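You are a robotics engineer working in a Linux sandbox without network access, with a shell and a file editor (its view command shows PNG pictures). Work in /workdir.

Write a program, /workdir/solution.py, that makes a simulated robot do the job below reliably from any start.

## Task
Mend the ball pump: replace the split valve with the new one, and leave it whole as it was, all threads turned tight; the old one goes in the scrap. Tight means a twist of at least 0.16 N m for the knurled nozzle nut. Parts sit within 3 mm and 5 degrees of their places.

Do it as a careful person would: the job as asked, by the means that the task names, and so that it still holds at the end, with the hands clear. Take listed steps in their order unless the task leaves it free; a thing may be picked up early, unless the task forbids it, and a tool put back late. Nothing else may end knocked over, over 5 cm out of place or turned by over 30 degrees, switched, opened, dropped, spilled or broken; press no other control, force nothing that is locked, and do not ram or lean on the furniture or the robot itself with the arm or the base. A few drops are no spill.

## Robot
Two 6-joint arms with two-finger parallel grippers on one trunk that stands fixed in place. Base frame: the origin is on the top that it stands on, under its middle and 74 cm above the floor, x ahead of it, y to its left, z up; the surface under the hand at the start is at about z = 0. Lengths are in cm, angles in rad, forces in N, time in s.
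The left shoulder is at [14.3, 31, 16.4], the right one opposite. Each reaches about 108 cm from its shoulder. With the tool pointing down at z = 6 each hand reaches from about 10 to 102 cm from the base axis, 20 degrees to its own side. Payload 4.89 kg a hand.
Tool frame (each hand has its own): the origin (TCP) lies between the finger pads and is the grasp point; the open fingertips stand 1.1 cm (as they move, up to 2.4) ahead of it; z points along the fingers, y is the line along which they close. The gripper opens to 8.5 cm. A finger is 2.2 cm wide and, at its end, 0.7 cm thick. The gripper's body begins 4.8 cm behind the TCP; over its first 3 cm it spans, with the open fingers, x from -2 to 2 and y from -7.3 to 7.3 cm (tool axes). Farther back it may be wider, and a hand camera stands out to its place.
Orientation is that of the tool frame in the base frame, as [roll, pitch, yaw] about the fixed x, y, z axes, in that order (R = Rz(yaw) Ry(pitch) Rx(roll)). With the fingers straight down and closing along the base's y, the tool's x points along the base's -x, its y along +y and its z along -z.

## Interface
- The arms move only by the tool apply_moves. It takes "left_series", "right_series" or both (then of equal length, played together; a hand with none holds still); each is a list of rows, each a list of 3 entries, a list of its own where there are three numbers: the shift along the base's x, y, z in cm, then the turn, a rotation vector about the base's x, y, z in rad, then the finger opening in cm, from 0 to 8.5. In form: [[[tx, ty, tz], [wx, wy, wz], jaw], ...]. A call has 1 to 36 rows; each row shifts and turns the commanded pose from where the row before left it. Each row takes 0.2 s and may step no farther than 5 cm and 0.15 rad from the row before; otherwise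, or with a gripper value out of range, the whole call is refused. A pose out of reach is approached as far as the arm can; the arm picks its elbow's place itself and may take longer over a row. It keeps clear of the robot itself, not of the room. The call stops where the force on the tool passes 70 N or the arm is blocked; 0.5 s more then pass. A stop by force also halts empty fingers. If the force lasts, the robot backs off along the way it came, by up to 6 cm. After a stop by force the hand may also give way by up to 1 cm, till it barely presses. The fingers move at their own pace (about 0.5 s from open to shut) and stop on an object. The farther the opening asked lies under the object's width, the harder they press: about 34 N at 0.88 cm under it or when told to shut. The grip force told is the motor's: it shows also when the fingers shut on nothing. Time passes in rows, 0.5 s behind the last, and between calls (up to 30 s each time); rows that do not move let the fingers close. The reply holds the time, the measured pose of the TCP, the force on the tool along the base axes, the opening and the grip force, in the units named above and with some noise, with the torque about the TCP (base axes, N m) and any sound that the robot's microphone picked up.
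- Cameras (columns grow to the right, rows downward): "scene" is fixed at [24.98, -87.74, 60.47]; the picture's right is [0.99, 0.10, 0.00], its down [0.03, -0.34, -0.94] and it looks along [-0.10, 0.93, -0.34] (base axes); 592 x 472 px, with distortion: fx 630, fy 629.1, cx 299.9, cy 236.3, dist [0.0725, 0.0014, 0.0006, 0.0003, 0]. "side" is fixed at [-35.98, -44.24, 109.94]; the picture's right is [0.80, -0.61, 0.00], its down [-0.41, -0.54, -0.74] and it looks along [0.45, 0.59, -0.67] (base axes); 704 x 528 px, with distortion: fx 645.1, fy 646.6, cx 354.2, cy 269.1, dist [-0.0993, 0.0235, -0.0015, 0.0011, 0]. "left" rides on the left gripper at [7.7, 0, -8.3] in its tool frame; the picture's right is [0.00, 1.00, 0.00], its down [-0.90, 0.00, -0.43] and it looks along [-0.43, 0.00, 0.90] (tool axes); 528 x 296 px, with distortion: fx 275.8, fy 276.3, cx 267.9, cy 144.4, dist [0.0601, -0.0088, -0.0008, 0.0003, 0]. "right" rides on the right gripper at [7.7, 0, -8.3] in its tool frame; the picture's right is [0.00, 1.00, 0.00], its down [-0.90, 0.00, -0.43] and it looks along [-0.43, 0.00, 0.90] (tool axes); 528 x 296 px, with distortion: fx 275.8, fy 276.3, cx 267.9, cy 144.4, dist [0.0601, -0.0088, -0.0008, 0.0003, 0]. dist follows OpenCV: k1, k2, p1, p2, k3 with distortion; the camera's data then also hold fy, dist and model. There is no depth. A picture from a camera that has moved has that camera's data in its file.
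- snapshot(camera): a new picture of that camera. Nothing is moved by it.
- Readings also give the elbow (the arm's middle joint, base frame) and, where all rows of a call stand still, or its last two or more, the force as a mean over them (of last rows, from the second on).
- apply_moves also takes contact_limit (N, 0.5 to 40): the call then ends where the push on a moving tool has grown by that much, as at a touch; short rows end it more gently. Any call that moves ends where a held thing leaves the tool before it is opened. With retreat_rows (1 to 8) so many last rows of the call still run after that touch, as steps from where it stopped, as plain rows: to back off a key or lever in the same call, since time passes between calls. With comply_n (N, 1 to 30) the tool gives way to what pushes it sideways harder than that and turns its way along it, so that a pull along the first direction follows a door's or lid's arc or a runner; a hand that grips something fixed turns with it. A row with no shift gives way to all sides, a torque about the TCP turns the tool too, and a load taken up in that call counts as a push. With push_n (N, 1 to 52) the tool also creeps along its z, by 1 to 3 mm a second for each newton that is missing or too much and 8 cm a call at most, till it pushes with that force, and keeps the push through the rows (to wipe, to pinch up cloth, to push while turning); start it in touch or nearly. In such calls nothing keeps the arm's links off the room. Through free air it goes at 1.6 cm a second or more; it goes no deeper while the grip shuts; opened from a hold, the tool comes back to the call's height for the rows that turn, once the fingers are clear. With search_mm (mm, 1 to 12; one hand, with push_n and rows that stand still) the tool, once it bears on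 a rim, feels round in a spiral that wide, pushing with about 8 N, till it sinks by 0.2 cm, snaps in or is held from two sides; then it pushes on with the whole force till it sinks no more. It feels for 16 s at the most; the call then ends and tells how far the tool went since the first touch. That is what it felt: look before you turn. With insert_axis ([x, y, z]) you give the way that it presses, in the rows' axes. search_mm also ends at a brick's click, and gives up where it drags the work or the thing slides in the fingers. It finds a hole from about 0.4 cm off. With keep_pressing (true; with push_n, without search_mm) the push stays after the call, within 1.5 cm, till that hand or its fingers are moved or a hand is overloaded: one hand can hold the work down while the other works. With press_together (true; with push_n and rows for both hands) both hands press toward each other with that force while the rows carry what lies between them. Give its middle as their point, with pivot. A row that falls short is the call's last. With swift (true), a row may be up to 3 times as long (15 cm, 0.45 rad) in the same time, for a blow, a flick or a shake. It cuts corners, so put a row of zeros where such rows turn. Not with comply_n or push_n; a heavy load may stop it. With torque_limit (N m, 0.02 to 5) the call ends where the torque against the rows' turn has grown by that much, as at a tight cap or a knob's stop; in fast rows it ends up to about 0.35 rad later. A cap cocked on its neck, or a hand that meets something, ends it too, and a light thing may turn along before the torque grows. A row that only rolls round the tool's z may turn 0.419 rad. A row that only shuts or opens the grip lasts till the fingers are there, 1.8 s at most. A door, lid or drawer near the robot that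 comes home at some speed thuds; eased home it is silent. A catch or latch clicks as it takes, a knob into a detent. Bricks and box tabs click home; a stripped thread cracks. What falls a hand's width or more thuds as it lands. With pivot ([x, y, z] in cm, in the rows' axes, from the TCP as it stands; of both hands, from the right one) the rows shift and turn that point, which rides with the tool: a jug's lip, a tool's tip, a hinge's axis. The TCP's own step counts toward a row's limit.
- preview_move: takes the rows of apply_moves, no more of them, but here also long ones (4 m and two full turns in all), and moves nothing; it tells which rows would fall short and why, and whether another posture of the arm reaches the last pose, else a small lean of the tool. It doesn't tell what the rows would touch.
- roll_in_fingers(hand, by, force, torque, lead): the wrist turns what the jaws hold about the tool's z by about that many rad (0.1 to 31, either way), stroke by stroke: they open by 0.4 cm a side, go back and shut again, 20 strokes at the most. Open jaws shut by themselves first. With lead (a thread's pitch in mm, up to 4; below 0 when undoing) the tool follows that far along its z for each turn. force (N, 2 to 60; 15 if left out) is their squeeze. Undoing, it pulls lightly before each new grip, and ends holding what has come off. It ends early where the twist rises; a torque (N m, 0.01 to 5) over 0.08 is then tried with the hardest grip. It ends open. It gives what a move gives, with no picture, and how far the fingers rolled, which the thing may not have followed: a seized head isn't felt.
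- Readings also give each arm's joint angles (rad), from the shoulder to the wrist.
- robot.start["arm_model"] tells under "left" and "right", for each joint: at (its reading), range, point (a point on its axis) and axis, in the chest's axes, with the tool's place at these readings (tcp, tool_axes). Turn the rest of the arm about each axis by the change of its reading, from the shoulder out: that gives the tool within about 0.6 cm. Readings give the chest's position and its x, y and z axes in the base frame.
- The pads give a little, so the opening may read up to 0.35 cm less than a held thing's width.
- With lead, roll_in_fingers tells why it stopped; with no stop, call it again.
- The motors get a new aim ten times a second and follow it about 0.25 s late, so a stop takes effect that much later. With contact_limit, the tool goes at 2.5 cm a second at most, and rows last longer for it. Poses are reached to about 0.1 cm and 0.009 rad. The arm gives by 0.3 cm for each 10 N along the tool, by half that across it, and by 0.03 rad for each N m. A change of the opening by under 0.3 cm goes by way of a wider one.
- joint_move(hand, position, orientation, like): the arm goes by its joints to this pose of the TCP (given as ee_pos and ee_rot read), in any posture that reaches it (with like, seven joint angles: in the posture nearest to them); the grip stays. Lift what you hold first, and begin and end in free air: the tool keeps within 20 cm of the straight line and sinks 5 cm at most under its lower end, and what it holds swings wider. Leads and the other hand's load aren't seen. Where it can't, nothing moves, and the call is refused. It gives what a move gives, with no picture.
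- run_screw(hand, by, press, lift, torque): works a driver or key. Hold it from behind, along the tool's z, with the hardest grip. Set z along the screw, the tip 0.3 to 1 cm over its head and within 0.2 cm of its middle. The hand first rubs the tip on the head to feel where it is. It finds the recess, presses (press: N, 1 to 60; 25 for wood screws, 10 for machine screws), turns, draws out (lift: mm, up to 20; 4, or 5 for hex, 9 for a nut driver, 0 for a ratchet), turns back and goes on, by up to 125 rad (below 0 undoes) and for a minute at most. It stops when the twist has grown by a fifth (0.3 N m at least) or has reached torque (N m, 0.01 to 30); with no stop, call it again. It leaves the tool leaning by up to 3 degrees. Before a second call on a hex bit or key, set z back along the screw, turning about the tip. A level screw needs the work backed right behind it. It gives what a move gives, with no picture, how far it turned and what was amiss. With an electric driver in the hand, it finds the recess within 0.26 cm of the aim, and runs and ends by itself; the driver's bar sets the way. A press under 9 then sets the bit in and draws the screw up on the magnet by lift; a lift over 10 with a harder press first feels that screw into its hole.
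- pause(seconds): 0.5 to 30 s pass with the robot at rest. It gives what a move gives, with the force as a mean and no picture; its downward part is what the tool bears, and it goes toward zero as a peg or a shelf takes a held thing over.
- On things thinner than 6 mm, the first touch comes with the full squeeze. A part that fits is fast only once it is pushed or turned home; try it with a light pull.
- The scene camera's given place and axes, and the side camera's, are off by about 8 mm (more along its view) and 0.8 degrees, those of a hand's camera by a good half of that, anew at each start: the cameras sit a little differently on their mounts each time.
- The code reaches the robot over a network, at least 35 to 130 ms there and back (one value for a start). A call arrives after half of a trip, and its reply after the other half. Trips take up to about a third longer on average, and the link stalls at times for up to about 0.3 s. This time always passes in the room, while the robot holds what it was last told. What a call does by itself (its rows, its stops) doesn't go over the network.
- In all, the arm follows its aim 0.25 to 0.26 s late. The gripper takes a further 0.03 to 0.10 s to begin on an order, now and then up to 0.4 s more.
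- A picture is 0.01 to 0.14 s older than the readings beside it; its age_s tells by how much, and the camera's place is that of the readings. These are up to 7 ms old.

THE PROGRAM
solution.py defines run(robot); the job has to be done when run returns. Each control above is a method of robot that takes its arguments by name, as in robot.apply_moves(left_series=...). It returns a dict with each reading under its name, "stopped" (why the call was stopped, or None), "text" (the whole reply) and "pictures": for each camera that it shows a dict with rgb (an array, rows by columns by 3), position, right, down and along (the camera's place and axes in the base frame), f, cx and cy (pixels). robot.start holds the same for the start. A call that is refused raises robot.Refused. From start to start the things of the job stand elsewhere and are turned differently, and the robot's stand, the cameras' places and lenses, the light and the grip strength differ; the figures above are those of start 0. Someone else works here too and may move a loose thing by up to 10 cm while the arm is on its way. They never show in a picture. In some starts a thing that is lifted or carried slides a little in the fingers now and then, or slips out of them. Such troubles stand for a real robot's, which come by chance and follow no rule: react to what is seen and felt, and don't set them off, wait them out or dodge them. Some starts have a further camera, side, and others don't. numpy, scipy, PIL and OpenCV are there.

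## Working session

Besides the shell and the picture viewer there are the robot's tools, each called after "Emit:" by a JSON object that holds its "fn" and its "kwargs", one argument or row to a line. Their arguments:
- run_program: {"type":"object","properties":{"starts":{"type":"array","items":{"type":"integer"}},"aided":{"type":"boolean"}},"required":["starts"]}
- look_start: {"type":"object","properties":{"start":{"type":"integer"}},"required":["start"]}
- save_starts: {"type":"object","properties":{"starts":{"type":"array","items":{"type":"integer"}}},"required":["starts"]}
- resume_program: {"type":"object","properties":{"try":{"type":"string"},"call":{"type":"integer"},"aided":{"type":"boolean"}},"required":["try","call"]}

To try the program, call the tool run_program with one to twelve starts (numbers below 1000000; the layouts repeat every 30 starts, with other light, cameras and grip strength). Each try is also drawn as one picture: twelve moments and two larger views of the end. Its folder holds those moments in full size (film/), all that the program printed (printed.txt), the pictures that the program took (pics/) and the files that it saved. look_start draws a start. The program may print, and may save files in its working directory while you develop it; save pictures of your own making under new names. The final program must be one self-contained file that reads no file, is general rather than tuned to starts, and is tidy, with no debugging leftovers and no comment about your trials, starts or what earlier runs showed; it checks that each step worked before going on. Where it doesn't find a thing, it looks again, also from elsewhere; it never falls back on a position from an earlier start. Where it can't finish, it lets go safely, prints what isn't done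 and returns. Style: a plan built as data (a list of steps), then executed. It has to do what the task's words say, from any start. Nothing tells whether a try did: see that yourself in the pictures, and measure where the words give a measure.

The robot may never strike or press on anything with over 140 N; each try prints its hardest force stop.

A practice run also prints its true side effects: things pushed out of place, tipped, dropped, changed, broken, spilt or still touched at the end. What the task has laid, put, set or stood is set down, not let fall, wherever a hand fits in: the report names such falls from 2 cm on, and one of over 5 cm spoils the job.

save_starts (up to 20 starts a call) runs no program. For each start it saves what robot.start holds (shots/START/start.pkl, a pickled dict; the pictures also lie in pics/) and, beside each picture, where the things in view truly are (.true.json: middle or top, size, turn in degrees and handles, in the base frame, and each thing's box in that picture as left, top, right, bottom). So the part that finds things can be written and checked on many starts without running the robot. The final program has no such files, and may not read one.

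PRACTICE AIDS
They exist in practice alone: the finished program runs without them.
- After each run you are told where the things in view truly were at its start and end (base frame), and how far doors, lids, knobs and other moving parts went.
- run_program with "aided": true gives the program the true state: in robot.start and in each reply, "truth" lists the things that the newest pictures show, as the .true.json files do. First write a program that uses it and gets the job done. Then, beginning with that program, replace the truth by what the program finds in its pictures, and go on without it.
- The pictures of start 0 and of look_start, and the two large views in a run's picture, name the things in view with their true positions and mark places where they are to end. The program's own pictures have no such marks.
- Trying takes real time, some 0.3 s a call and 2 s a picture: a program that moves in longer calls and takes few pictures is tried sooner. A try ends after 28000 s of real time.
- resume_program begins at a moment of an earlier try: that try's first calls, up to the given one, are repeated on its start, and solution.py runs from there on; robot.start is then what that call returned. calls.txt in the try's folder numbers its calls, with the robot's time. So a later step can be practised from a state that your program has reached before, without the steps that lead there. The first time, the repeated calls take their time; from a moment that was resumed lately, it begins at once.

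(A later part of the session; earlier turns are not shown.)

Emit:
{"fn": "run_program", "kwargs": {
  "starts": [8,3,4,6,11,14],
  "aided": true
}}

```text
start 8: the program ran to its end; ended at 472 s after 177 calls; force stops 0; side effects: none; picture: runs/012_start8/film.png
truly, at the start (base frame, cm): valve middle [3.9, 9.1, 1.2], turned -79.0 degrees; pump nozzle middle [17.0, 20.0, 17.3], turned -90.0 degrees; knurled nozzle nut middle [17.0, 20.0, 14.8], turned -90.0 degrees; scrap top [21.5, 40.4, 0.4], turned -61.0 degrees; ream of paper middle [-5.0, 84.8, 38.3], turned 2.0 degrees; wiring chart middle [51.4, -45.0, 13.3], turned -90.0 degrees; insulating tape middle [53.0, -12.0, 1.0], turned -90.0 degrees
truly, at the end (base frame, cm): valve middle [17.0, 20.0, 14.8], turned -80.0 degrees; pump nozzle middle [17.0, 20.0, 17.3], turned -87.0 degrees; knurled nozzle nut middle [17.0, 20.0, 14.8], turned -89.0 degrees; split valve middle [21.6, 40.3, 1.6], turned -58.0 degrees; scrap top [21.5, 40.3, 0.4], turned -61.0 degrees; pump body middle [17.0, 20.0, 7.9], turned -90.0 degrees; leaflet middle [44.2, 25.9, 13.3], turned -81.0 degrees; scrap tray middle [21.5, 40.3, 1.4], turned -61.0 degrees; ream of paper middle [-5.0, 84.8, 38.3], turned 2.0 degrees
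 room 7.7
    above spot nozzle inhand [-0.05  0.04  0.48] tilt 0 w 1.89 t 204.6
    down nozzle inhand [ 0.01 -0.01  0.44] tilt 0 w 1.89 t 208.0
   heading 1.62 lean 0.0 room 2.5
    gripped old inhand [0.1  0.01 2.46] tilt 0 w 1.38 t 226.0
   F [ 0.3 -0.6 -0.1]
    lifted old inhand [ 0.14 -0.03  2.44] tilt 0 w 1.38 t 228.6
   heading 2.14 lean 0.0 room 2.6
    above spot old inhand [ 0.07 -0.03  2.44] tilt 0 w 1.38 t 231.7
    down old inhand [ 0.11 -0.01  2.47] tilt 0 w 1.38 t 235.2
   heading 1.62 lean -0.4 room 3.3
    gripped new inhand [ 0.01 -0.04  2.72] tilt 1 w 1.33 t 254.9
    lifted new inhand [-0.1   0.01  2.7 ] tilt 1 w 1.33 t 256.3
    over pump new inhand [-0.02  0.05  2.61] tilt 1 w 1.33 t 259.1
    at pump new inhand [0.05 0.   2.66] tilt 1 w 1.33 t 260.7
   descent [ 0.02 -0.04  0.94] stopped in row 9 (right hand): the force on the tool changed
   search [-0.03 -0.45  0.21] 281.2 
   descent [-0.02 -0.45  0.22] stopped in row 3 (right hand): the force on the tool changed
   search [-0.   -0.47  0.25] 299.5 
   descent [-0.   -0.5   0.26] stopped in row 3 (right hand): the force on the tool changed
   search [ 0.05 -0.42  0.2 ] 317.8 
    seated new inhand [-0.1  -0.06  2.67] tilt 3 w 1.33 t 317.8
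   heading 1.62 lean 0.0 room 7.7
    gripped nozzle inhand [0.01 0.02 0.43] tilt 0 w 1.89 t 337.2
    lifted nozzle inhand [ 0.01 -0.01  0.49] tilt 0 w 1.89 t 338.5
   go failed [17.   20.01 21.93] [16.81 19.95 21.51] 
    over pump nozzle inhand [0.05 0.01 0.51] tilt 0 w 1.89 t 341.8
    at pump nozzle inhand [0.03 0.03 0.5 ] tilt 0 w 1.89 t 343.3
   descent [0.17 0.01 0.03] 
    seated nozzle inhand [ 0.02 -0.03  0.46] tilt 0 w 1.89 t 347.1
   heading 1.62 lean 0.0 room 5.6
   go failed [19.8   4.2  11.68] [19.87  4.17 12.16] 
    gripped nut inhand [-0.01 -0.02  1.45] tilt 0 w 3.26 t 365.8
    lifted nut inhand [0.03 0.06 1.4 ] tilt 0 w 3.26 t 367.1
    over pump nut inhand [ 0.04 -0.03  1.4 ] tilt 0 w 3.26 t 370.1
    at pump nut inhand [-0.01 -0.04  1.41] tilt 0 w 3.26 t 371.7
   descent [-0.1   0.05  2.04] stopped in row 30 (right hand): the force on the tool change
   search [ 0.08 -0.    0.45] 383.0 stopped in row 5 (right hand): it sank and bears again, or i
    seated nut inhand [-0.01 -0.02  1.4 ] tilt 0 w 3.26 t 383.0
   roll  12.008 5 [ 0.13 -0.04  0.26] 424.7
   roll the twist at the wrist rose to the torque asked for 5.969 4 [0.01 0.07 0.15] 459.9
    tight inhand [-0.03 -0.04  1.6 ] tilt 0 w 4.84 t 459.9
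real 711.2021307945251

start 3: the program ran to its end; ended at 452 s after 174 calls; force stops 0; side effects: none; picture: runs/012_start3/film.png
truly, at the start (base frame, cm): valve middle [9.6, 16.0, 1.2], turned -14.0 degrees; pump nozzle middle [17.0, 25.0, 17.3], turned -90.0 degrees; knurled nozzle nut middle [17.0, 25.0, 14.8], turned -90.0 degrees; scrap top [18.8, 39.6, 0.4], turned -86.0 degrees; wiring chart middle [51.4, -40.0, 13.3], turned -90.0 degrees; leaflet middle [39.9, 26.2, 13.3], turned -94.0 degrees; pump body middle [17.0, 25.0, 7.9], turned -90.0 degrees; scrap tray middle [18.8, 39.6, 1.4], turned -86.0 degrees; insulating tape middle [53.0, -7.0, 1.0], turned -90.0 degrees
truly, at the end (base frame, cm): valve middle [17.0, 25.0, 14.8], turned -2.0 degrees; pump nozzle middle [17.0, 25.0, 17.3], turned -84.0 degrees; knurled nozzle nut middle [17.0, 25.0, 14.8], turned -90.0 degrees; split valve middle [18.6, 39.8, 1.6], turned -63.0 degrees; scrap top [18.8, 39.6, 0.4], turned -86.0 degrees; pump body middle [17.0, 25.0, 7.9], turned -90.0 degrees; leaflet middle [39.9, 26.2, 13.3], turned -94.0 degrees; scrap tray middle [18.8, 39.6, 1.4], turned -86.0 degrees
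   heading 1.62 lean 0.0 room 5.1
    above spot nut inhand [ 0.02 -0.01  2.15] tilt 1 w 3.24 t 186.4
    down nut inhand [0.06 0.   2.11] tilt 1 w 3.24 t 189.3
   heading 1.62 lean 0.0 room 3.0
    gripped nozzle inhand [ 0.11 -0.01  0.51] tilt 0 w 1.94 t 205.5
   F [ 0.4  1.3 -0.8]
    lifted nozzle inhand [ 0.09 -0.02  0.56] tilt 0 w 1.94 t 208.2
   heading 1.62 lean 0.0 room 7.5
    above spot nozzle inhand [0.16 0.01 0.51] tilt 0 w 1.94 t 211.6
    down nozzle inhand [0.1  0.05 0.5 ] tilt 0 w 1.94 t 214.8
   heading 1.62 lean 0.0 room 2.5
    gripped old inhand [0.02 0.04 2.66] tilt 1 w 1.44 t 231.3
   F [-1.2 -0.6  0.6]
    lifted old inhand [-0.    0.05  2.66] tilt 1 w 1.44 t 233.7
   heading 2.14 lean 0.2 room 2.1
    above spot old inhand [ 0.03 -0.01  2.69] tilt 11 w 1.44 t 236.4
    down old inhand [ 0.06 -0.01  2.62] tilt 11 w 1.44 t 239.4
   heading 1.62 lean 0.0 room 3.5
    gripped new inhand [0.12 0.02 2.57] tilt 1 w 1.4 t 256.2
    lifted new inhand [0.05 0.03 2.6 ] tilt 1 w 1.4 t 257.4
    over pump new inhand [0.05 0.01 2.56] tilt 1 w 1.4 t 259.6
    at pump new inhand [ 0.02 -0.01  2.5 ] tilt 1 w 1.4 t 261.0
   descent [ 0.02 -0.   -0.03] stopped in row 15 (right hand): the force on the tool change
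    seated new inhand [0.12 0.02 2.54] tilt 1 w 1.4 t 264.6
   heading 1.62 lean 0.0 room 7.5
    gripped nozzle inhand [ 0.05 -0.05  0.49] tilt 0 w 1.93 t 282.4
    lifted nozzle inhand [ 0.09 -0.01  0.57] tilt 0 w 1.93 t 283.6
    over pump nozzle inhand [ 0.03 -0.05  0.52] tilt 0 w 1.93 t 286.9
    at pump nozzle inhand [ 0.04 -0.03  0.58] tilt 0 w 1.93 t 288.3
   descent [-0.01  0.02  0.95] stopped in row 7 (right hand): the force on the tool changed
   search [-0.04  0.08 -0.05] 308.1 
    seated nozzle inhand [ 0.03 -0.04  0.44] tilt 0 w 1.86 t 308.1
   heading 1.62 lean 0.0 room 5.0
    gripped nut inhand [0.01 0.04 1.69] tilt 0 w 3.27 t 325.6
    lifted nut inhand [0.   0.02 1.71] tilt 0 w 3.27 t 326.8
    over pump nut inhand [0.   0.01 1.66] tilt 0 w 3.27 t 329.8
    at pump nut inhand [-0.01  0.04  1.7 ] tilt 0 w 3.27 t 331.2
   descent [-0.    0.    1.94] stopped in row 32 (right hand): the force on the tool change
   search [-0.23 -0.15  0.46] 356.3 
    seated nut inhand [-0.03 -0.01  1.65] tilt 1 w 3.27 t 356.3
   roll  12.008 5 [ 0.01 -0.01  0.2 ] 398.8
   roll the twist at the wrist rose to the torque asked for 6.702 5 [ 0.02 -0.03  0.07] 443.6
    tight inhand [-0.01  0.02  1.76] tilt 0 w 4.87 t 443.6
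real 629.0575616359711

start 4: the program ran to its end; ended at 431 s after 175 calls; force stops 0; side effects: none; picture: runs/012_start4/film.png
truly, at the start (base frame, cm): valve middle [17.4, 36.1, 1.2], turned 1.0 degrees; pump nozzle middle [17.0, 20.0, 17.3], turned -90.0 degrees; knurled nozzle nut middle [17.0, 20.0, 14.8], turned -90.0 degrees; scrap top [29.6, 27.4, 0.4], turned -78.0 degrees; leaflet middle [49.8, 24.3, 13.3], turned -94.0 degrees; insulating tape middle [53.0, -12.0, 1.0], turned -90.0 degrees
truly, at the end (base frame, cm): pump nozzle middle [17.0, 20.0, 17.3], turned -91.0 degrees; knurled nozzle nut middle [17.0, 20.0, 14.8], turned -89.0 degrees; split valve middle [29.6, 27.3, 1.6], turned -87.0 degrees; scrap top [29.6, 27.4, 0.4], turned -78.0 degrees; pump body middle [17.0, 20.0, 7.9], turned -90.0 degrees; scrap tray middle [29.6, 27.4, 1.4], turned -78.0 degrees; leaflet middle [49.8, 24.3, 13.3], turned -94.0 degrees
lt 2 w 3.24 t 182.9
   heading 1.62 lean 0.0 room 5.8
    above spot nut inhand [-0.1  -0.02  2.12] tilt 1 w 3.24 t 188.3
    down nut inhand [-0.08 -0.    2.19] tilt 1 w 3.24 t 191.1
   heading 1.62 lean 0.0 room 3.0
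    gripped nozzle inhand [ 0.07 -0.07  0.47] tilt 0 w 1.87 t 207.2
   F [ 1.  -0.1 -0.7]
    lifted nozzle inhand [0.04 0.05 0.49] tilt 0 w 1.87 t 209.8
   heading 1.62 lean 0.0 room 7.6
    above spot nozzle inhand [0.05 0.03 0.52] tilt 0 w 1.87 t 213.1
    down nozzle inhand [0.1  0.03 0.47] tilt 0 w 1.87 t 216.2
   heading 1.62 lean 0.0 room 2.5
    gripped old inhand [0.05 0.01 2.61] tilt 0 w 1.41 t 232.7
   F [ 0.1 -0.4 -0.8]
    lifted old inhand [0.01 0.02 2.61] tilt 0 w 1.41 t 235.2
   heading 1.62 lean 0.0 room 6.1
    above spot old inhand [ 0.01 -0.04  2.62] tilt 0 w 1.41 t 237.6
    down old inhand [0.02 0.03 2.61] tilt 0 w 1.41 t 240.8
   no [1.95 1.88 0.2 ]
   heading 2.14 lean 0.4 room 3.9
    gripped new inhand [ 0.17 -0.01  2.54] tilt 0 w 1.35 t 256.9
    lifted new inhand [ 0.17 -0.    2.53] tilt 0 w 1.35 t 258.1
    over pump new inhand [0.12 0.01 2.53] tilt 0 w 1.35 t 260.8
    at pump new inhand [ 0.15 -0.02  2.55] tilt 0 w 1.35 t 262.1
   descent [0.01 0.02 0.2 ] stopped in row 13 (right hand): the force on the tool change
   search [-0.12 -0.04  0.16] 282.5 
    seated new inhand [ 0.16 -0.    2.52] tilt 1 w 1.35 t 282.5
   heading 1.62 lean 0.0 room 7.7
    gripped nozzle inhand [0.02 0.01 0.46] tilt 0 w 1.91 t 299.8
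    lifted nozzle inhand [ 0.03 -0.01  0.56] tilt 0 w 1.91 t 301.0
    over pump nozzle inhand [-0.   -0.05  0.46] tilt 0 w 1.91 t 304.0
    at pump nozzle inhand [-0.01  0.    0.46] tilt 0 w 1.91 t 305.4
   descent [0.01 0.01 0.01] stopped in row 14 (right hand): the force on the tool change
    seated nozzle inhand [0.02 0.01 0.47] tilt 0 w 1.91 t 308.9
   heading 1.62 lean 0.0 room 5.8
    gripped nut inhand [ 0.06 -0.01  1.78] tilt 0 w 3.23 t 326.3
    lifted nut inhand [ 0.05 -0.01  1.77] tilt 0 w 3.21 t 327.6
    over pump nut inhand [-0.   -0.01  1.79] tilt 0 w 3.21 t 330.4
    at pump nut inhand [0.   0.02 1.82] tilt 0 w 3.21 t 331.9
   descent [0.04 0.01 0.49] stopped in row 5 (right hand): the force on the tool changed
    seated nut inhand [0.07 0.03 1.77] tilt 0 w 3.21 t 341.2
   roll  12.008 5 [-0.01 -0.    0.24] 382.5
   roll the twist at the wrist rose to the torque asked for 5.969 4 [-0.08 -0.04  0.1 ] 418.9
    tight inhand [-0.05  0.03  1.88] tilt 0 w 4.82 t 418.9
real 631.2296793460846

start 6: the program ran to its end; ended at 426 s after 173 calls; force stops 0; side effects: none; picture: runs/012_start6/film.png
truly, at the start (base frame, cm): valve middle [24.8, 19.4, 1.2], turned -62.0 degrees; pump nozzle middle [17.0, 20.0, 17.3], turned -90.0 degrees; knurled nozzle nut middle [17.0, 20.0, 14.8], turned -90.0 degrees; scrap top [18.5, 36.3, 0.4], turned -92.0 degrees; wiring chart middle [51.4, -45.0, 13.3], turned -90.0 degrees; insulating tape middle [53.0, -12.0, 1.0], turned -90.0 degrees; leaflet middle [40.8, 20.8, 13.3], turned -82.0 degrees
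truly, at the end (base frame, cm): valve middle [17.0, 20.1, 14.8], turned -94.0 degrees; pump nozzle middle [17.0, 20.0, 17.3], turned -89.0 degrees; knurled nozzle nut middle [17.0, 20.0, 14.8], turned -89.0 degrees; split valve middle [18.5, 36.5, 1.6], turned -72.0 degrees; scrap top [18.5, 36.3, 0.4], turned -92.0 degrees; pump body middle [17.0, 20.0, 7.9], turned -90.0 degrees; leaflet middle [40.8, 20.8, 13.3], turned -82.0 degrees; scrap tray middle [18.5, 36.3, 1.4], turned -92.0 degrees
 F [ 0.7  0.4 -0.3]
    lifted nut inhand [0.05 0.02 2.08] tilt 2 w 3.24 t 186.0
   heading 1.62 lean 0.0 room 5.8
    above spot nut inhand [ 0.08 -0.02  1.98] tilt 1 w 3.24 t 191.7
    down nut inhand [-0.02 -0.02  2.07] tilt 1 w 3.24 t 194.9
   heading 1.62 lean 0.0 room 3.0
    gripped nozzle inhand [0.03 0.02 0.5 ] tilt 0 w 1.88 t 212.1
   F [ 0.9  0.  -0.1]
    lifted nozzle inhand [ 0.07 -0.02  0.56] tilt 0 w 1.88 t 214.9
   heading 1.62 lean 0.0 room 7.6
    above spot nozzle inhand [ 0.02 -0.02  0.47] tilt 0 w 1.88 t 218.3
    down nozzle inhand [ 0.06 -0.03  0.48] tilt 0 w 1.88 t 221.9
   heading 1.62 lean 0.0 room 2.5
    gripped old inhand [-0.02  0.02  2.61] tilt 0 w 1.39 t 239.4
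   F [-0.4 -0.1  0.5]
    lifted old inhand [0.06 0.04 2.65] tilt 0 w 1.39 t 241.9
   heading 1.88 lean 0.2 room 2.7
    above spot old inhand [0.07 0.03 2.61] tilt 11 w 1.39 t 244.6
    down old inhand [0.03 0.02 2.6 ] tilt 11 w 1.39 t 248.0
   heading 2.14 lean 0.2 room 2.0
    gripped new inhand [-0.03 -0.01  2.6 ] tilt 2 w 1.4 t 265.4
    lifted new inhand [-0.02 -0.01  2.58] tilt 2 w 1.4 t 266.7
    over pump new inhand [0.01 0.   2.62] tilt 2 w 1.4 t 269.5
    at pump new inhand [-0.01 -0.    2.53] tilt 2 w 1.4 t 271.0
   descent [-0.   -0.01  0.  ] stopped in row 14 (right hand): the force on the tool change
    seated new inhand [-0.06 -0.    2.6 ] tilt 2 w 1.4 t 274.6
   heading 1.62 lean 0.0 room 7.6
    gripped nozzle inhand [ 0.08 -0.02  0.56] tilt 0 w 1.88 t 292.6
    lifted nozzle inhand [0.07 0.   0.66] tilt 0 w 1.88 t 293.9
    over pump nozzle inhand [0.1  0.03 0.58] tilt 0 w 1.88 t 297.1
    at pump nozzle inhand [0.06 0.04 0.65] tilt 0 w 1.88 t 298.7
   descent [0.08 0.02 0.02] stopped in row 14 (right hand): the force on the tool change
    seated nozzle inhand [ 0.1  -0.02  0.58] tilt 0 w 1.88 t 302.4
   heading 1.62 lean 0.0 room 5.8
    gripped nut inhand [0.01 0.01 1.88] tilt 0 w 3.21 t 321.2
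    lifted nut inhand [-0.03 -0.04  1.83] tilt 0 w 3.21 t 322.5
    over pump nut inhand [ 0.06 -0.03  1.92] tilt 0 w 3.21 t 325.5
    at pump nut inhand [-0.01 -0.03  1.88] tilt 0 w 3.21 t 327.0
   descent [0.09 0.06 0.46] stopped in row 5 (right hand): the force on the tool changed
    seated nut inhand [ 0.07 -0.01  1.84] tilt 0 w 3.21 t 336.8
   roll  12.008 5 [0.01 0.01 0.22] 378.2
   roll the twist at the wrist rose to the torque asked for 5.952 4 [0.01 0.08 0.18] 413.7
    tight inhand [-0.03 -0.04  2.06] tilt 0 w 4.9 t 413.7
real 603.8096203804016

start 11: the program ran to its end; ended at 442 s after 174 calls; force stops 0; side effects: none; picture: runs/012_start11/film.png
truly, at the start (base frame, cm): valve middle [21.8, 9.8, 1.2], turned -103.0 degrees; pump nozzle middle [17.0, 20.0, 17.3], turned -90.0 degrees; knurled nozzle nut middle [17.0, 20.0, 14.8], turned -90.0 degrees; scrap top [2.5, 19.2, 0.4], turned -167.0 degrees; leaflet middle [38.0, 21.3, 13.3], turned -99.0 degrees; pump body middle [17.0, 20.0, 7.9], turned -90.0 degrees; insulating tape middle [53.0, -12.0, 1.0], turned -90.0 degrees
truly, at the end (base frame, cm): valve middle [17.0, 20.0, 14.8], turned -35.0 degrees; pump nozzle middle [17.0, 20.0, 17.3], turned -88.0 degrees; knurled nozzle nut middle [17.0, 20.0, 14.8], turned -89.0 degrees; split valve middle [2.4, 19.0, 1.6], turned -95.0 degrees; scrap top [2.4, 19.2, 0.4], turned -167.0 degrees; pump body middle [17.0, 20.0, 7.9], turned -90.0 degrees; leaflet middle [38.0, 21.3, 13.3], turned -99.0 degrees; scrap tray middle [2.4, 19.2, 1.4], turned -167.0 degrees
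.04 -0.04  2.09] tilt 0 w 3.21 t 192.8
   heading 1.62 lean 0.0 room 3.0
    gripped nozzle inhand [ 0.01 -0.05  0.38] tilt 0 w 1.86 t 209.8
   F [-0.2 -0.1 -0.6]
    lifted nozzle inhand [ 0.06 -0.01  0.41] tilt 0 w 1.86 t 212.5
   heading 1.62 lean 0.0 room 4.0
    above spot nozzle inhand [0.04 0.01 0.46] tilt 0 w 1.86 t 216.1
    down nozzle inhand [ 0.05 -0.05  0.37] tilt 0 w 1.86 t 219.4
   heading 1.62 lean 0.0 room 2.5
    gripped old inhand [-0.04 -0.01  2.6 ] tilt 0 w 1.4 t 236.9
   F [0.  0.2 0.1]
    lifted old inhand [-0.11  0.01  2.56] tilt 0 w 1.4 t 239.4
   heading 1.62 lean -0.2 room 5.5
    above spot old inhand [-0.05  0.05  2.62] tilt 12 w 1.4 t 242.0
    down old inhand [-0.06  0.04  2.6 ] tilt 12 w 1.4 t 245.2
   heading 1.10 lean 0.0 room 2.5
    gripped new inhand [0.08 0.01 2.5 ] tilt 0 w 1.38 t 263.5
    lifted new inhand [ 0.1  -0.04  2.51] tilt 0 w 1.38 t 265.0
    over pump new inhand [0.1  0.05 2.44] tilt 0 w 1.38 t 267.5
    at pump new inhand [ 0.15 -0.04  2.47] tilt 0 w 1.38 t 269.0
   descent [ 0.08 -0.04 -0.02] stopped in row 15 (right hand): the force on the tool change
    seated new inhand [ 0.14 -0.02  2.48] tilt 0 w 1.38 t 272.7
   heading 1.62 lean 0.0 room 4.0
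    gripped nozzle inhand [ 0.15 -0.03  0.54] tilt 0 w 1.95 t 290.8
    lifted nozzle inhand [ 0.22 -0.    0.63] tilt 0 w 1.95 t 292.1
    over pump nozzle inhand [0.16 0.01 0.56] tilt 0 w 1.95 t 295.4
    at pump nozzle inhand [ 0.14 -0.    0.59] tilt 0 w 1.95 t 296.9
   descent [0.03 0.04 0.96] stopped in row 8 (right hand): the force on the tool changed
   search [ 0.1   0.1  -0.01] 317.3 
    seated nozzle inhand [ 0.15 -0.    0.53] tilt 0 w 1.92 t 317.3
   heading 1.62 lean 0.0 room 3.8
   go failed [17.9  -4.   11.68] [17.61 -4.04 11.33] 
    gripped nut inhand [-0.01 -0.07  2.  ] tilt 0 w 3.21 t 335.7
    lifted nut inhand [-0.01 -0.04  2.01] tilt 0 w 3.21 t 336.9
    over pump nut inhand [-0.01 -0.02  1.96] tilt 0 w 3.21 t 340.1
    at pump nut inhand [-0.    0.    1.97] tilt 0 w 3.21 t 341.5
   descent [ 0.13 -0.06  2.02] stopped in row 31 (right hand): the force on the tool change
   search [0.2  0.03 0.47] 352.3 stopped in row 5 (right hand): it sank and bears again, or i
    seated nut inhand [ 0.   -0.02  1.97] tilt 1 w 3.21 t 352.3
   roll  12.008 5 [0.15 0.05 0.24] 393.9
   roll the twist at the wrist rose to the torque asked for 5.969 4 [ 0.13 -0.03  0.04] 429.6
    tight inhand [ 0.11 -0.02  2.04] tilt 0 w 4.88 t 429.6
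real 649.4124801158905

start 14: the program ran to its end; ended at 464 s after 176 calls; force stops 0; side effects: none; picture: runs/012_start14/film.png
truly, at the start (base frame, cm): valve middle [9.6, 10.0, 1.2], turned -57.0 degrees; pump nozzle middle [17.0, 20.0, 17.3], turned -90.0 degrees; knurled nozzle nut middle [17.0, 20.0, 14.8], turned -90.0 degrees; wiring chart middle [51.4, -45.0, 13.3], turned -90.0 degrees; leaflet middle [39.9, 25.6, 13.3], turned -90.0 degrees; insulating tape middle [53.0, -12.0, 1.0], turned -90.0 degrees
truly, at the end (base frame, cm): pump nozzle middle [17.0, 20.0, 17.3], turned -88.0 degrees; knurled nozzle nut middle [17.0, 20.0, 14.8], turned -89.0 degrees; split valve middle [20.5, 41.8, 1.6], turned -61.0 degrees; scrap top [20.6, 41.6, 0.4], turned -85.0 degrees; pump body middle [17.0, 20.0, 7.9], turned -90.0 degrees; leaflet middle [39.9, 25.6, 13.3], turned -90.0 degrees; scrap tray middle [20.6, 41.6, 1.4], turned -85.0 degrees
 0.01  2.22] tilt 0 w 3.23 t 187.6
    down nut inhand [ 0.03 -0.01  2.25] tilt 0 w 3.23 t 190.5
   heading 1.62 lean 0.0 room 3.0
    gripped nozzle inhand [-0.04  0.03  0.46] tilt 0 w 1.88 t 206.6
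   F [ 0.5 -0.2 -0.8]
    lifted nozzle inhand [-0.1   0.    0.51] tilt 0 w 1.88 t 209.2
   heading 1.62 lean 0.0 room 7.5
    above spot nozzle inhand [-0.07 -0.    0.57] tilt 0 w 1.88 t 212.3
    down nozzle inhand [-0.03  0.03  0.46] tilt 0 w 1.88 t 215.5
   heading 1.62 lean 0.0 room 2.5
    gripped old inhand [ 0.06 -0.    2.62] tilt 0 w 1.38 t 232.0
   F [ 0.7 -0.2 -0.3]
    lifted old inhand [ 0.07 -0.    2.61] tilt 0 w 1.38 t 234.4
   no [1.96 2.4  0.  ]
   heading 2.14 lean 0.2 room 2.9
    above spot old inhand [ 0.11 -0.02  2.62] tilt 11 w 1.38 t 237.3
    down old inhand [0.06 0.01 2.62] tilt 11 w 1.38 t 240.6
   heading 1.88 lean 0.0 room 2.8
    gripped new inhand [ 0.01 -0.    2.63] tilt 0 w 1.4 t 257.5
    lifted new inhand [ 0.03 -0.02  2.63] tilt 0 w 1.4 t 258.7
    over pump new inhand [0.01 0.02 2.64] tilt 0 w 1.4 t 261.1
    at pump new inhand [ 0.03 -0.05  2.65] tilt 0 w 1.4 t 262.5
   descent [0.03 0.   1.01] stopped in row 8 (right hand): the force on the tool changed
   search [-0.09  0.02 -0.05] 282.5 
    seated new inhand [0.03 0.01 2.58] tilt 0 w 1.37 t 282.5
   heading 1.62 lean 0.0 room 7.4
    gripped nozzle inhand [ 0.   -0.    0.41] tilt 0 w 1.87 t 299.9
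    lifted nozzle inhand [0.03 0.06 0.48] tilt 0 w 1.87 t 301.1
    over pump nozzle inhand [ 0.02 -0.03  0.47] tilt 0 w 1.87 t 304.2
    at pump nozzle inhand [-0.06  0.01  0.4 ] tilt 0 w 1.87 t 305.6
   descent [-0.09  0.01  0.92] stopped in row 8 (right hand): the force on the tool changed
   search [-0.08  0.06 -0.02] 325.5 
    seated nozzle inhand [-0.04  0.02  0.39] tilt 0 w 1.87 t 325.5
   heading 1.62 lean 0.0 room 5.8
    gripped nut inhand [0.01 0.05 1.7 ] tilt 1 w 3.25 t 343.0
    lifted nut inhand [-0.02 -0.04  1.67] tilt 1 w 3.25 t 344.2
    over pump nut inhand [0.04 0.   1.75] tilt 1 w 3.25 t 347.0
    at pump nut inhand [0.   0.01 1.72] tilt 1 w 3.25 t 348.4
   descent [-0.04 -0.02  1.94] stopped in row 30 (right hand): the force on the tool change
   search [-0.26 -0.1   0.42] 373.5 
    seated nut inhand [ 0.02 -0.05  1.62] tilt 1 w 3.18 t 373.5
   roll  12.008 5 [ 0.01 -0.03  0.24] 416.1
   roll the twist at the wrist rose to the torque asked for 5.952 4 [-0.   -0.09  0.2 ] 451.5
    tight inhand [0.05 0.05 1.9 ] tilt 0 w 4.83 t 451.5
real 663.1323664188385
```

```bash
cd /workdir; ls; ls runs src v | head -120; cat src/motion.py
```

```text
crop.py
e1.py
e2.py
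e3.py
e4.py
e5.py
e6.py
e7.py
e8.py
geo.py
lib0.py
mont.py
pics
runs
shots
solution.py
src
start0
t.py
tab.py
v
runs:
003_start0
004_start0
005_start0
006_start0
007_start0
008_start0
009_start0
010_start0
011_start3
011_start4
011_start8
012_start11
012_start14
012_start3
012_start4
012_start6
012_start8

src:
collect.py
motion.py

v:
a.png
b.png
import cv2
import numpy as np
from scipy.optimize import least_squares, minimize
from scipy.spatial.transform import Rotation

UP = np.array([0.0, 0.0, 1.0])


class Trouble(Exception):
    """A step cannot be carried out."""


# ---------------------------------------------------------------- geometry

def unit(v):
    return np.asarray(v, float) / np.linalg.norm(v)


def turn(vector):
    return Rotation.from_rotvec(vector).as_matrix()


def turn_between(a, b):
    """Rotation vector that takes the orientation a to b."""
    return Rotation.from_matrix(b @ a.T).as_rotvec()


def level(angle):
    return np.array([np.cos(angle), np.sin(angle), 0.0])


def at_height(p, z):
    return np.array([p[0], p[1], z], float)


def apart(a, b):
    """Distance of two points as seen from above."""
    return float(np.hypot(a[0] - b[0], a[1] - b[1]))


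def pointing_down(heading, lean=0.0):
    """Tool orientation whose camera faces `heading`, the fingers leant that way by `lean`."""
    return turn(heading * UP) @ turn([0, -lean, 0]) @ np.diag([-1.0, 1.0, -1.0])


class Block:
    """An obstacle: a box whose upright edges may be rounded, up to a cylinder."""

    def __init__(self, centre, half, radius=0.0, axes=np.eye(3)):
        self.centre, self.half = np.array(centre, float), np.array(half, float)
        self.radius, self.axes = radius, axes

    def distance(self, points):
        q = np.abs((points - self.centre) @ self.axes) - self.half
        flat = np.hypot(np.maximum(q[:, 0], 0), np.maximum(q[:, 1], 0))
        flat += np.minimum(q[:, :2].max(axis=1), 0) - self.radius
        outside = np.hypot(np.maximum(flat, 0), np.maximum(q[:, 2], 0))
        return outside + np.minimum(np.maximum(flat, q[:, 2]), 0)


def column(p, radius, height):
    return Block(at_height(p, height / 2), [0, 0, height / 2], radius)


# ---------------------------------------------------------------- the robot's own build

RIGHT_FOOT, LEFT_FOOT = np.array([6.0, -42.0, 0.0]), np.array([6.0, 42.0, 0.0])
SHOULDER_HEIGHT, UPPER_ARM, FOREARM = 16.4, 42.5, 39.2
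WRIST_ASIDE, WRIST_LINK, TOOL_LENGTH = 13.4, 10.0, 24.2
ROLL_LIMIT = 2.95
FINGERTIP = 2.38
WIDE_OPEN = 8.5
ROBOT_BLOCKS = [
    column(LEFT_FOOT, 7.6, 24),
    column([0, 0], 5.6, 8),
    Block([-2.5, 0, 9.5], [10, 3.3, 1.8]),
    Block([-8, 0, 42], [0, 0, 34], 2.6, turn([0, -0.23, 0])),
]


def wrist_axes(p, z):
    """The right arm's sideways axis and its last link but one, for a tool at p along z."""
    reach = p - TOOL_LENGTH * z - RIGHT_FOOT
    pan = np.arctan2(reach[1], reach[0]) - np.arcsin(min(1, WRIST_ASIDE / np.hypot(*reach[:2])))
    aside = level(pan + np.pi / 2)
    return aside, unit(np.cross(z, aside))


def wrist_roll(p, R):
    link = wrist_axes(p, R[:, 2])[1]
    return np.arctan2(np.cross(R[:, 0], link) @ R[:, 2], -link @ R[:, 0])


def between(a, b, share):
    """The pose a share of the way from a to b that keeps the wrist's roll inside its range."""
    p = a[0] + share * (b[0] - a[0])
    z = unit(a[1][:, 2] + share * (b[1][:, 2] - a[1][:, 2]))
    roll = (1 - share) * wrist_roll(*a) + share * wrist_roll(*b)
    x = -turn(roll * z) @ wrist_axes(p, z)[1]
    return p, np.column_stack([x, np.cross(z, x), z])


def poses_along(a, b, step=4.0, swing=0.13):
    spin = abs(wrist_roll(*b) - wrist_roll(*a)) + np.linalg.norm(a[1][:, 2] - b[1][:, 2])
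    count = max(1, int(np.linalg.norm(b[0] - a[0]) / step + 0.999))
    count = max(count, int(np.linalg.norm(turn_between(a[1], b[1])) / swing + 0.999))
    if spin > 2:
        count = max(count, int(spin / swing))
    while True:
        poses = [a] + [between(a, b, i / count) for i in range(1, count)] + [b]
        if all(np.linalg.norm(turn_between(u[1], v[1])) < 0.145 for u, v in zip(poses, poses[1:])):
            return poses[1:]
        count += 1 + count // 8


def finger_balls(p, R, jaw):
    """Balls (x, y, z, radius) that fill the two pads."""
    tip = FINGERTIP - 1.3 * (jaw / WIDE_OPEN) ** 3
    balls = np.array([[x, side * (jaw / 2 + 0.4), tip - back, 0.5]
                      for side in (-1, 1) for x in (-0.65, 0.65) for back in (0.5, 1.5, 2.5)])
    return np.column_stack([balls[:, :3] @ R.T + p, balls[:, 3]])


def body_balls(p, R, jaw):
    """Balls (x, y, z, radius) that fill the right gripper behind its pads, the wrist and the forearm."""
    balls = [[0, 0, -7, 2.4], [8.2, 0, -9.8, 2.1], [5.3, 0, -11, 1.2], [-4.2, 0, -10.2, 2.2]]
    balls += [[0, 0, z, 4.0] for z in (-12, -15, -18, -21, -24, -27)]
    for side in (-1, 1):
        balls += [[0, side * (jaw / 2 + 1.3), -2.8, 1.9], [0, side * (jaw / 4 + 3.3), -5.2, 2.0],
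                  [0, side * 4.6, -8, 2.1]]
    balls = np.array(balls, float)
    balls[:, :3] = balls[:, :3] @ R.T + p
    aside, link = wrist_axes(p, R[:, 2])
    outer = p - TOOL_LENGTH * R[:, 2] - WRIST_LINK * link
    inner = outer - WRIST_ASIDE * aside
    span = inner - RIGHT_FOOT - SHOULDER_HEIGHT * UP
    length = np.linalg.norm(span)
    bend = np.arccos(np.clip((FOREARM ** 2 + length ** 2 - UPPER_ARM ** 2) / (2 * FOREARM * length), -1, 1))
    to_elbow = -turn(bend * aside) @ unit(span)
    links = [outer + k * link for k in (-2, 4)] + [inner + k * aside for k in (-1.5, 4, 9)]
    links += [inner + k * to_elbow for k in range(6, 36, 6)]
    return np.vstack([balls, np.column_stack([links, np.full(len(links), 4.6)])])


def gap(balls, blocks):
    return min([(b.distance(balls[:, :3]) - balls[:, 3]).min() for b in blocks], default=np.inf)


def tool_pose(model, joints):
    """The tool's pose in the chest's axes at these joint angles."""
    R, p = np.eye(3), np.zeros(3)
    for axis, point, change in zip(model['axis'], model['point'], np.subtract(joints, model['at'])):
        step = turn(change * np.array(axis))
        p, R = p + R @ (point - step @ point), R @ step
    return p + R @ model['tcp'], R @ np.transpose(model['tool_axes'])


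def as_rows(poses, jaw):
    return [[(b[0] - a[0]).tolist(), turn_between(a[1], b[1]).tolist(), float(jaw)]
            for a, b in zip(poses, poses[1:])]


class Hand:
    """One arm. It keeps track of the commanded pose, from which the rows count."""

    def __init__(self, robot, side):
        self.robot, self.side, self.reply = robot, side, robot.start
        self.aim = self.pose
        self.jaw = min(WIDE_OPEN, self.reading('width'))

    def reading(self, name):
        return np.array(self.reply[f'{self.side}_{name}'], float)

    @property
    def pose(self):
        return self.reading('ee_pos'), Rotation.from_euler('xyz', self.reading('ee_rot')).as_matrix()

    @property
    def stopped(self):
        return self.reply['stopped'] or ''

    def follow(self, poses, rest=1, **options):
        """Goes through the poses, then stands for `rest` rows. Tells whether it got there."""
        poses = [self.aim] + list(poses)
        poses += [poses[-1]] * rest
        for first in range(0, len(poses) - 1, 36):
            stretch = poses[first:first + 37]
            self.reply = self.robot.apply_moves(**{f'{self.side}_series': as_rows(stretch, self.jaw)}, **options)
            (p, R), (goal, facing) = self.pose, stretch[-1]
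            miss = turn_between(facing, R)
            if self.stopped or np.linalg.norm(p - goal) > 0.45 or np.linalg.norm(miss) > 0.03:
                self.aim = self.pose
                return False
            self.aim = goal + 0.3 * (p - goal), turn(0.3 * miss) @ facing
        return True

    def move(self, p, R=None, step=4.0, rest=1, **options):
        goal = np.array(p, float), self.aim[1] if R is None else R
        return self.follow(poses_along(self.aim, goal, step), rest, **options)

    def can_follow(self, poses):
        """Asks the robot whether the arm gets through these poses without meeting itself."""
        poses = [self.aim] + list(poses)
        if len(poses) > 37:
            poses = [poses[i] for i in np.linspace(0, len(poses) - 1, 37).round().astype(int)]
        reply = self.robot.preview_move(**{f'{self.side}_series': as_rows(poses, self.jaw)})
        return 'fall short' not in reply['text']

    def set_jaw(self, jaw):
        self.jaw = float(np.clip(jaw, 0, WIDE_OPEN))
        self.follow([], rest=3)

    def feel_in(self, push, width):
        """Presses down and feels round for the hole."""
        self.follow([], rest=5, push_n=push, search_mm=width)
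        self.aim = self.pose

    def roll(self, **options):
        self.reply = self.robot.roll_in_fingers(hand=self.side, **options)
        self.aim = self.pose

    def sweep_joints(self, postures):
        """Goes through the postures, each joint at an even pace."""
        model = self.robot.start['arm_model'][self.side]
        poses = [tool_pose(model, self.reading('joint angles'))]
        for a, b in zip([self.reading('joint angles')] + postures, postures):
            count = max(1, int(np.abs(np.subtract(b, a)).max() / 0.055 + 1))
            poses += [tool_pose(model, q) for q in np.linspace(a, b, count + 1)[1:]]
        shift, twist = self.aim[0] - poses[0][0], self.aim[1] @ poses[0][1].T
        return self.follow([(p + shift, twist @ R) for p, R in poses[1:]])
```

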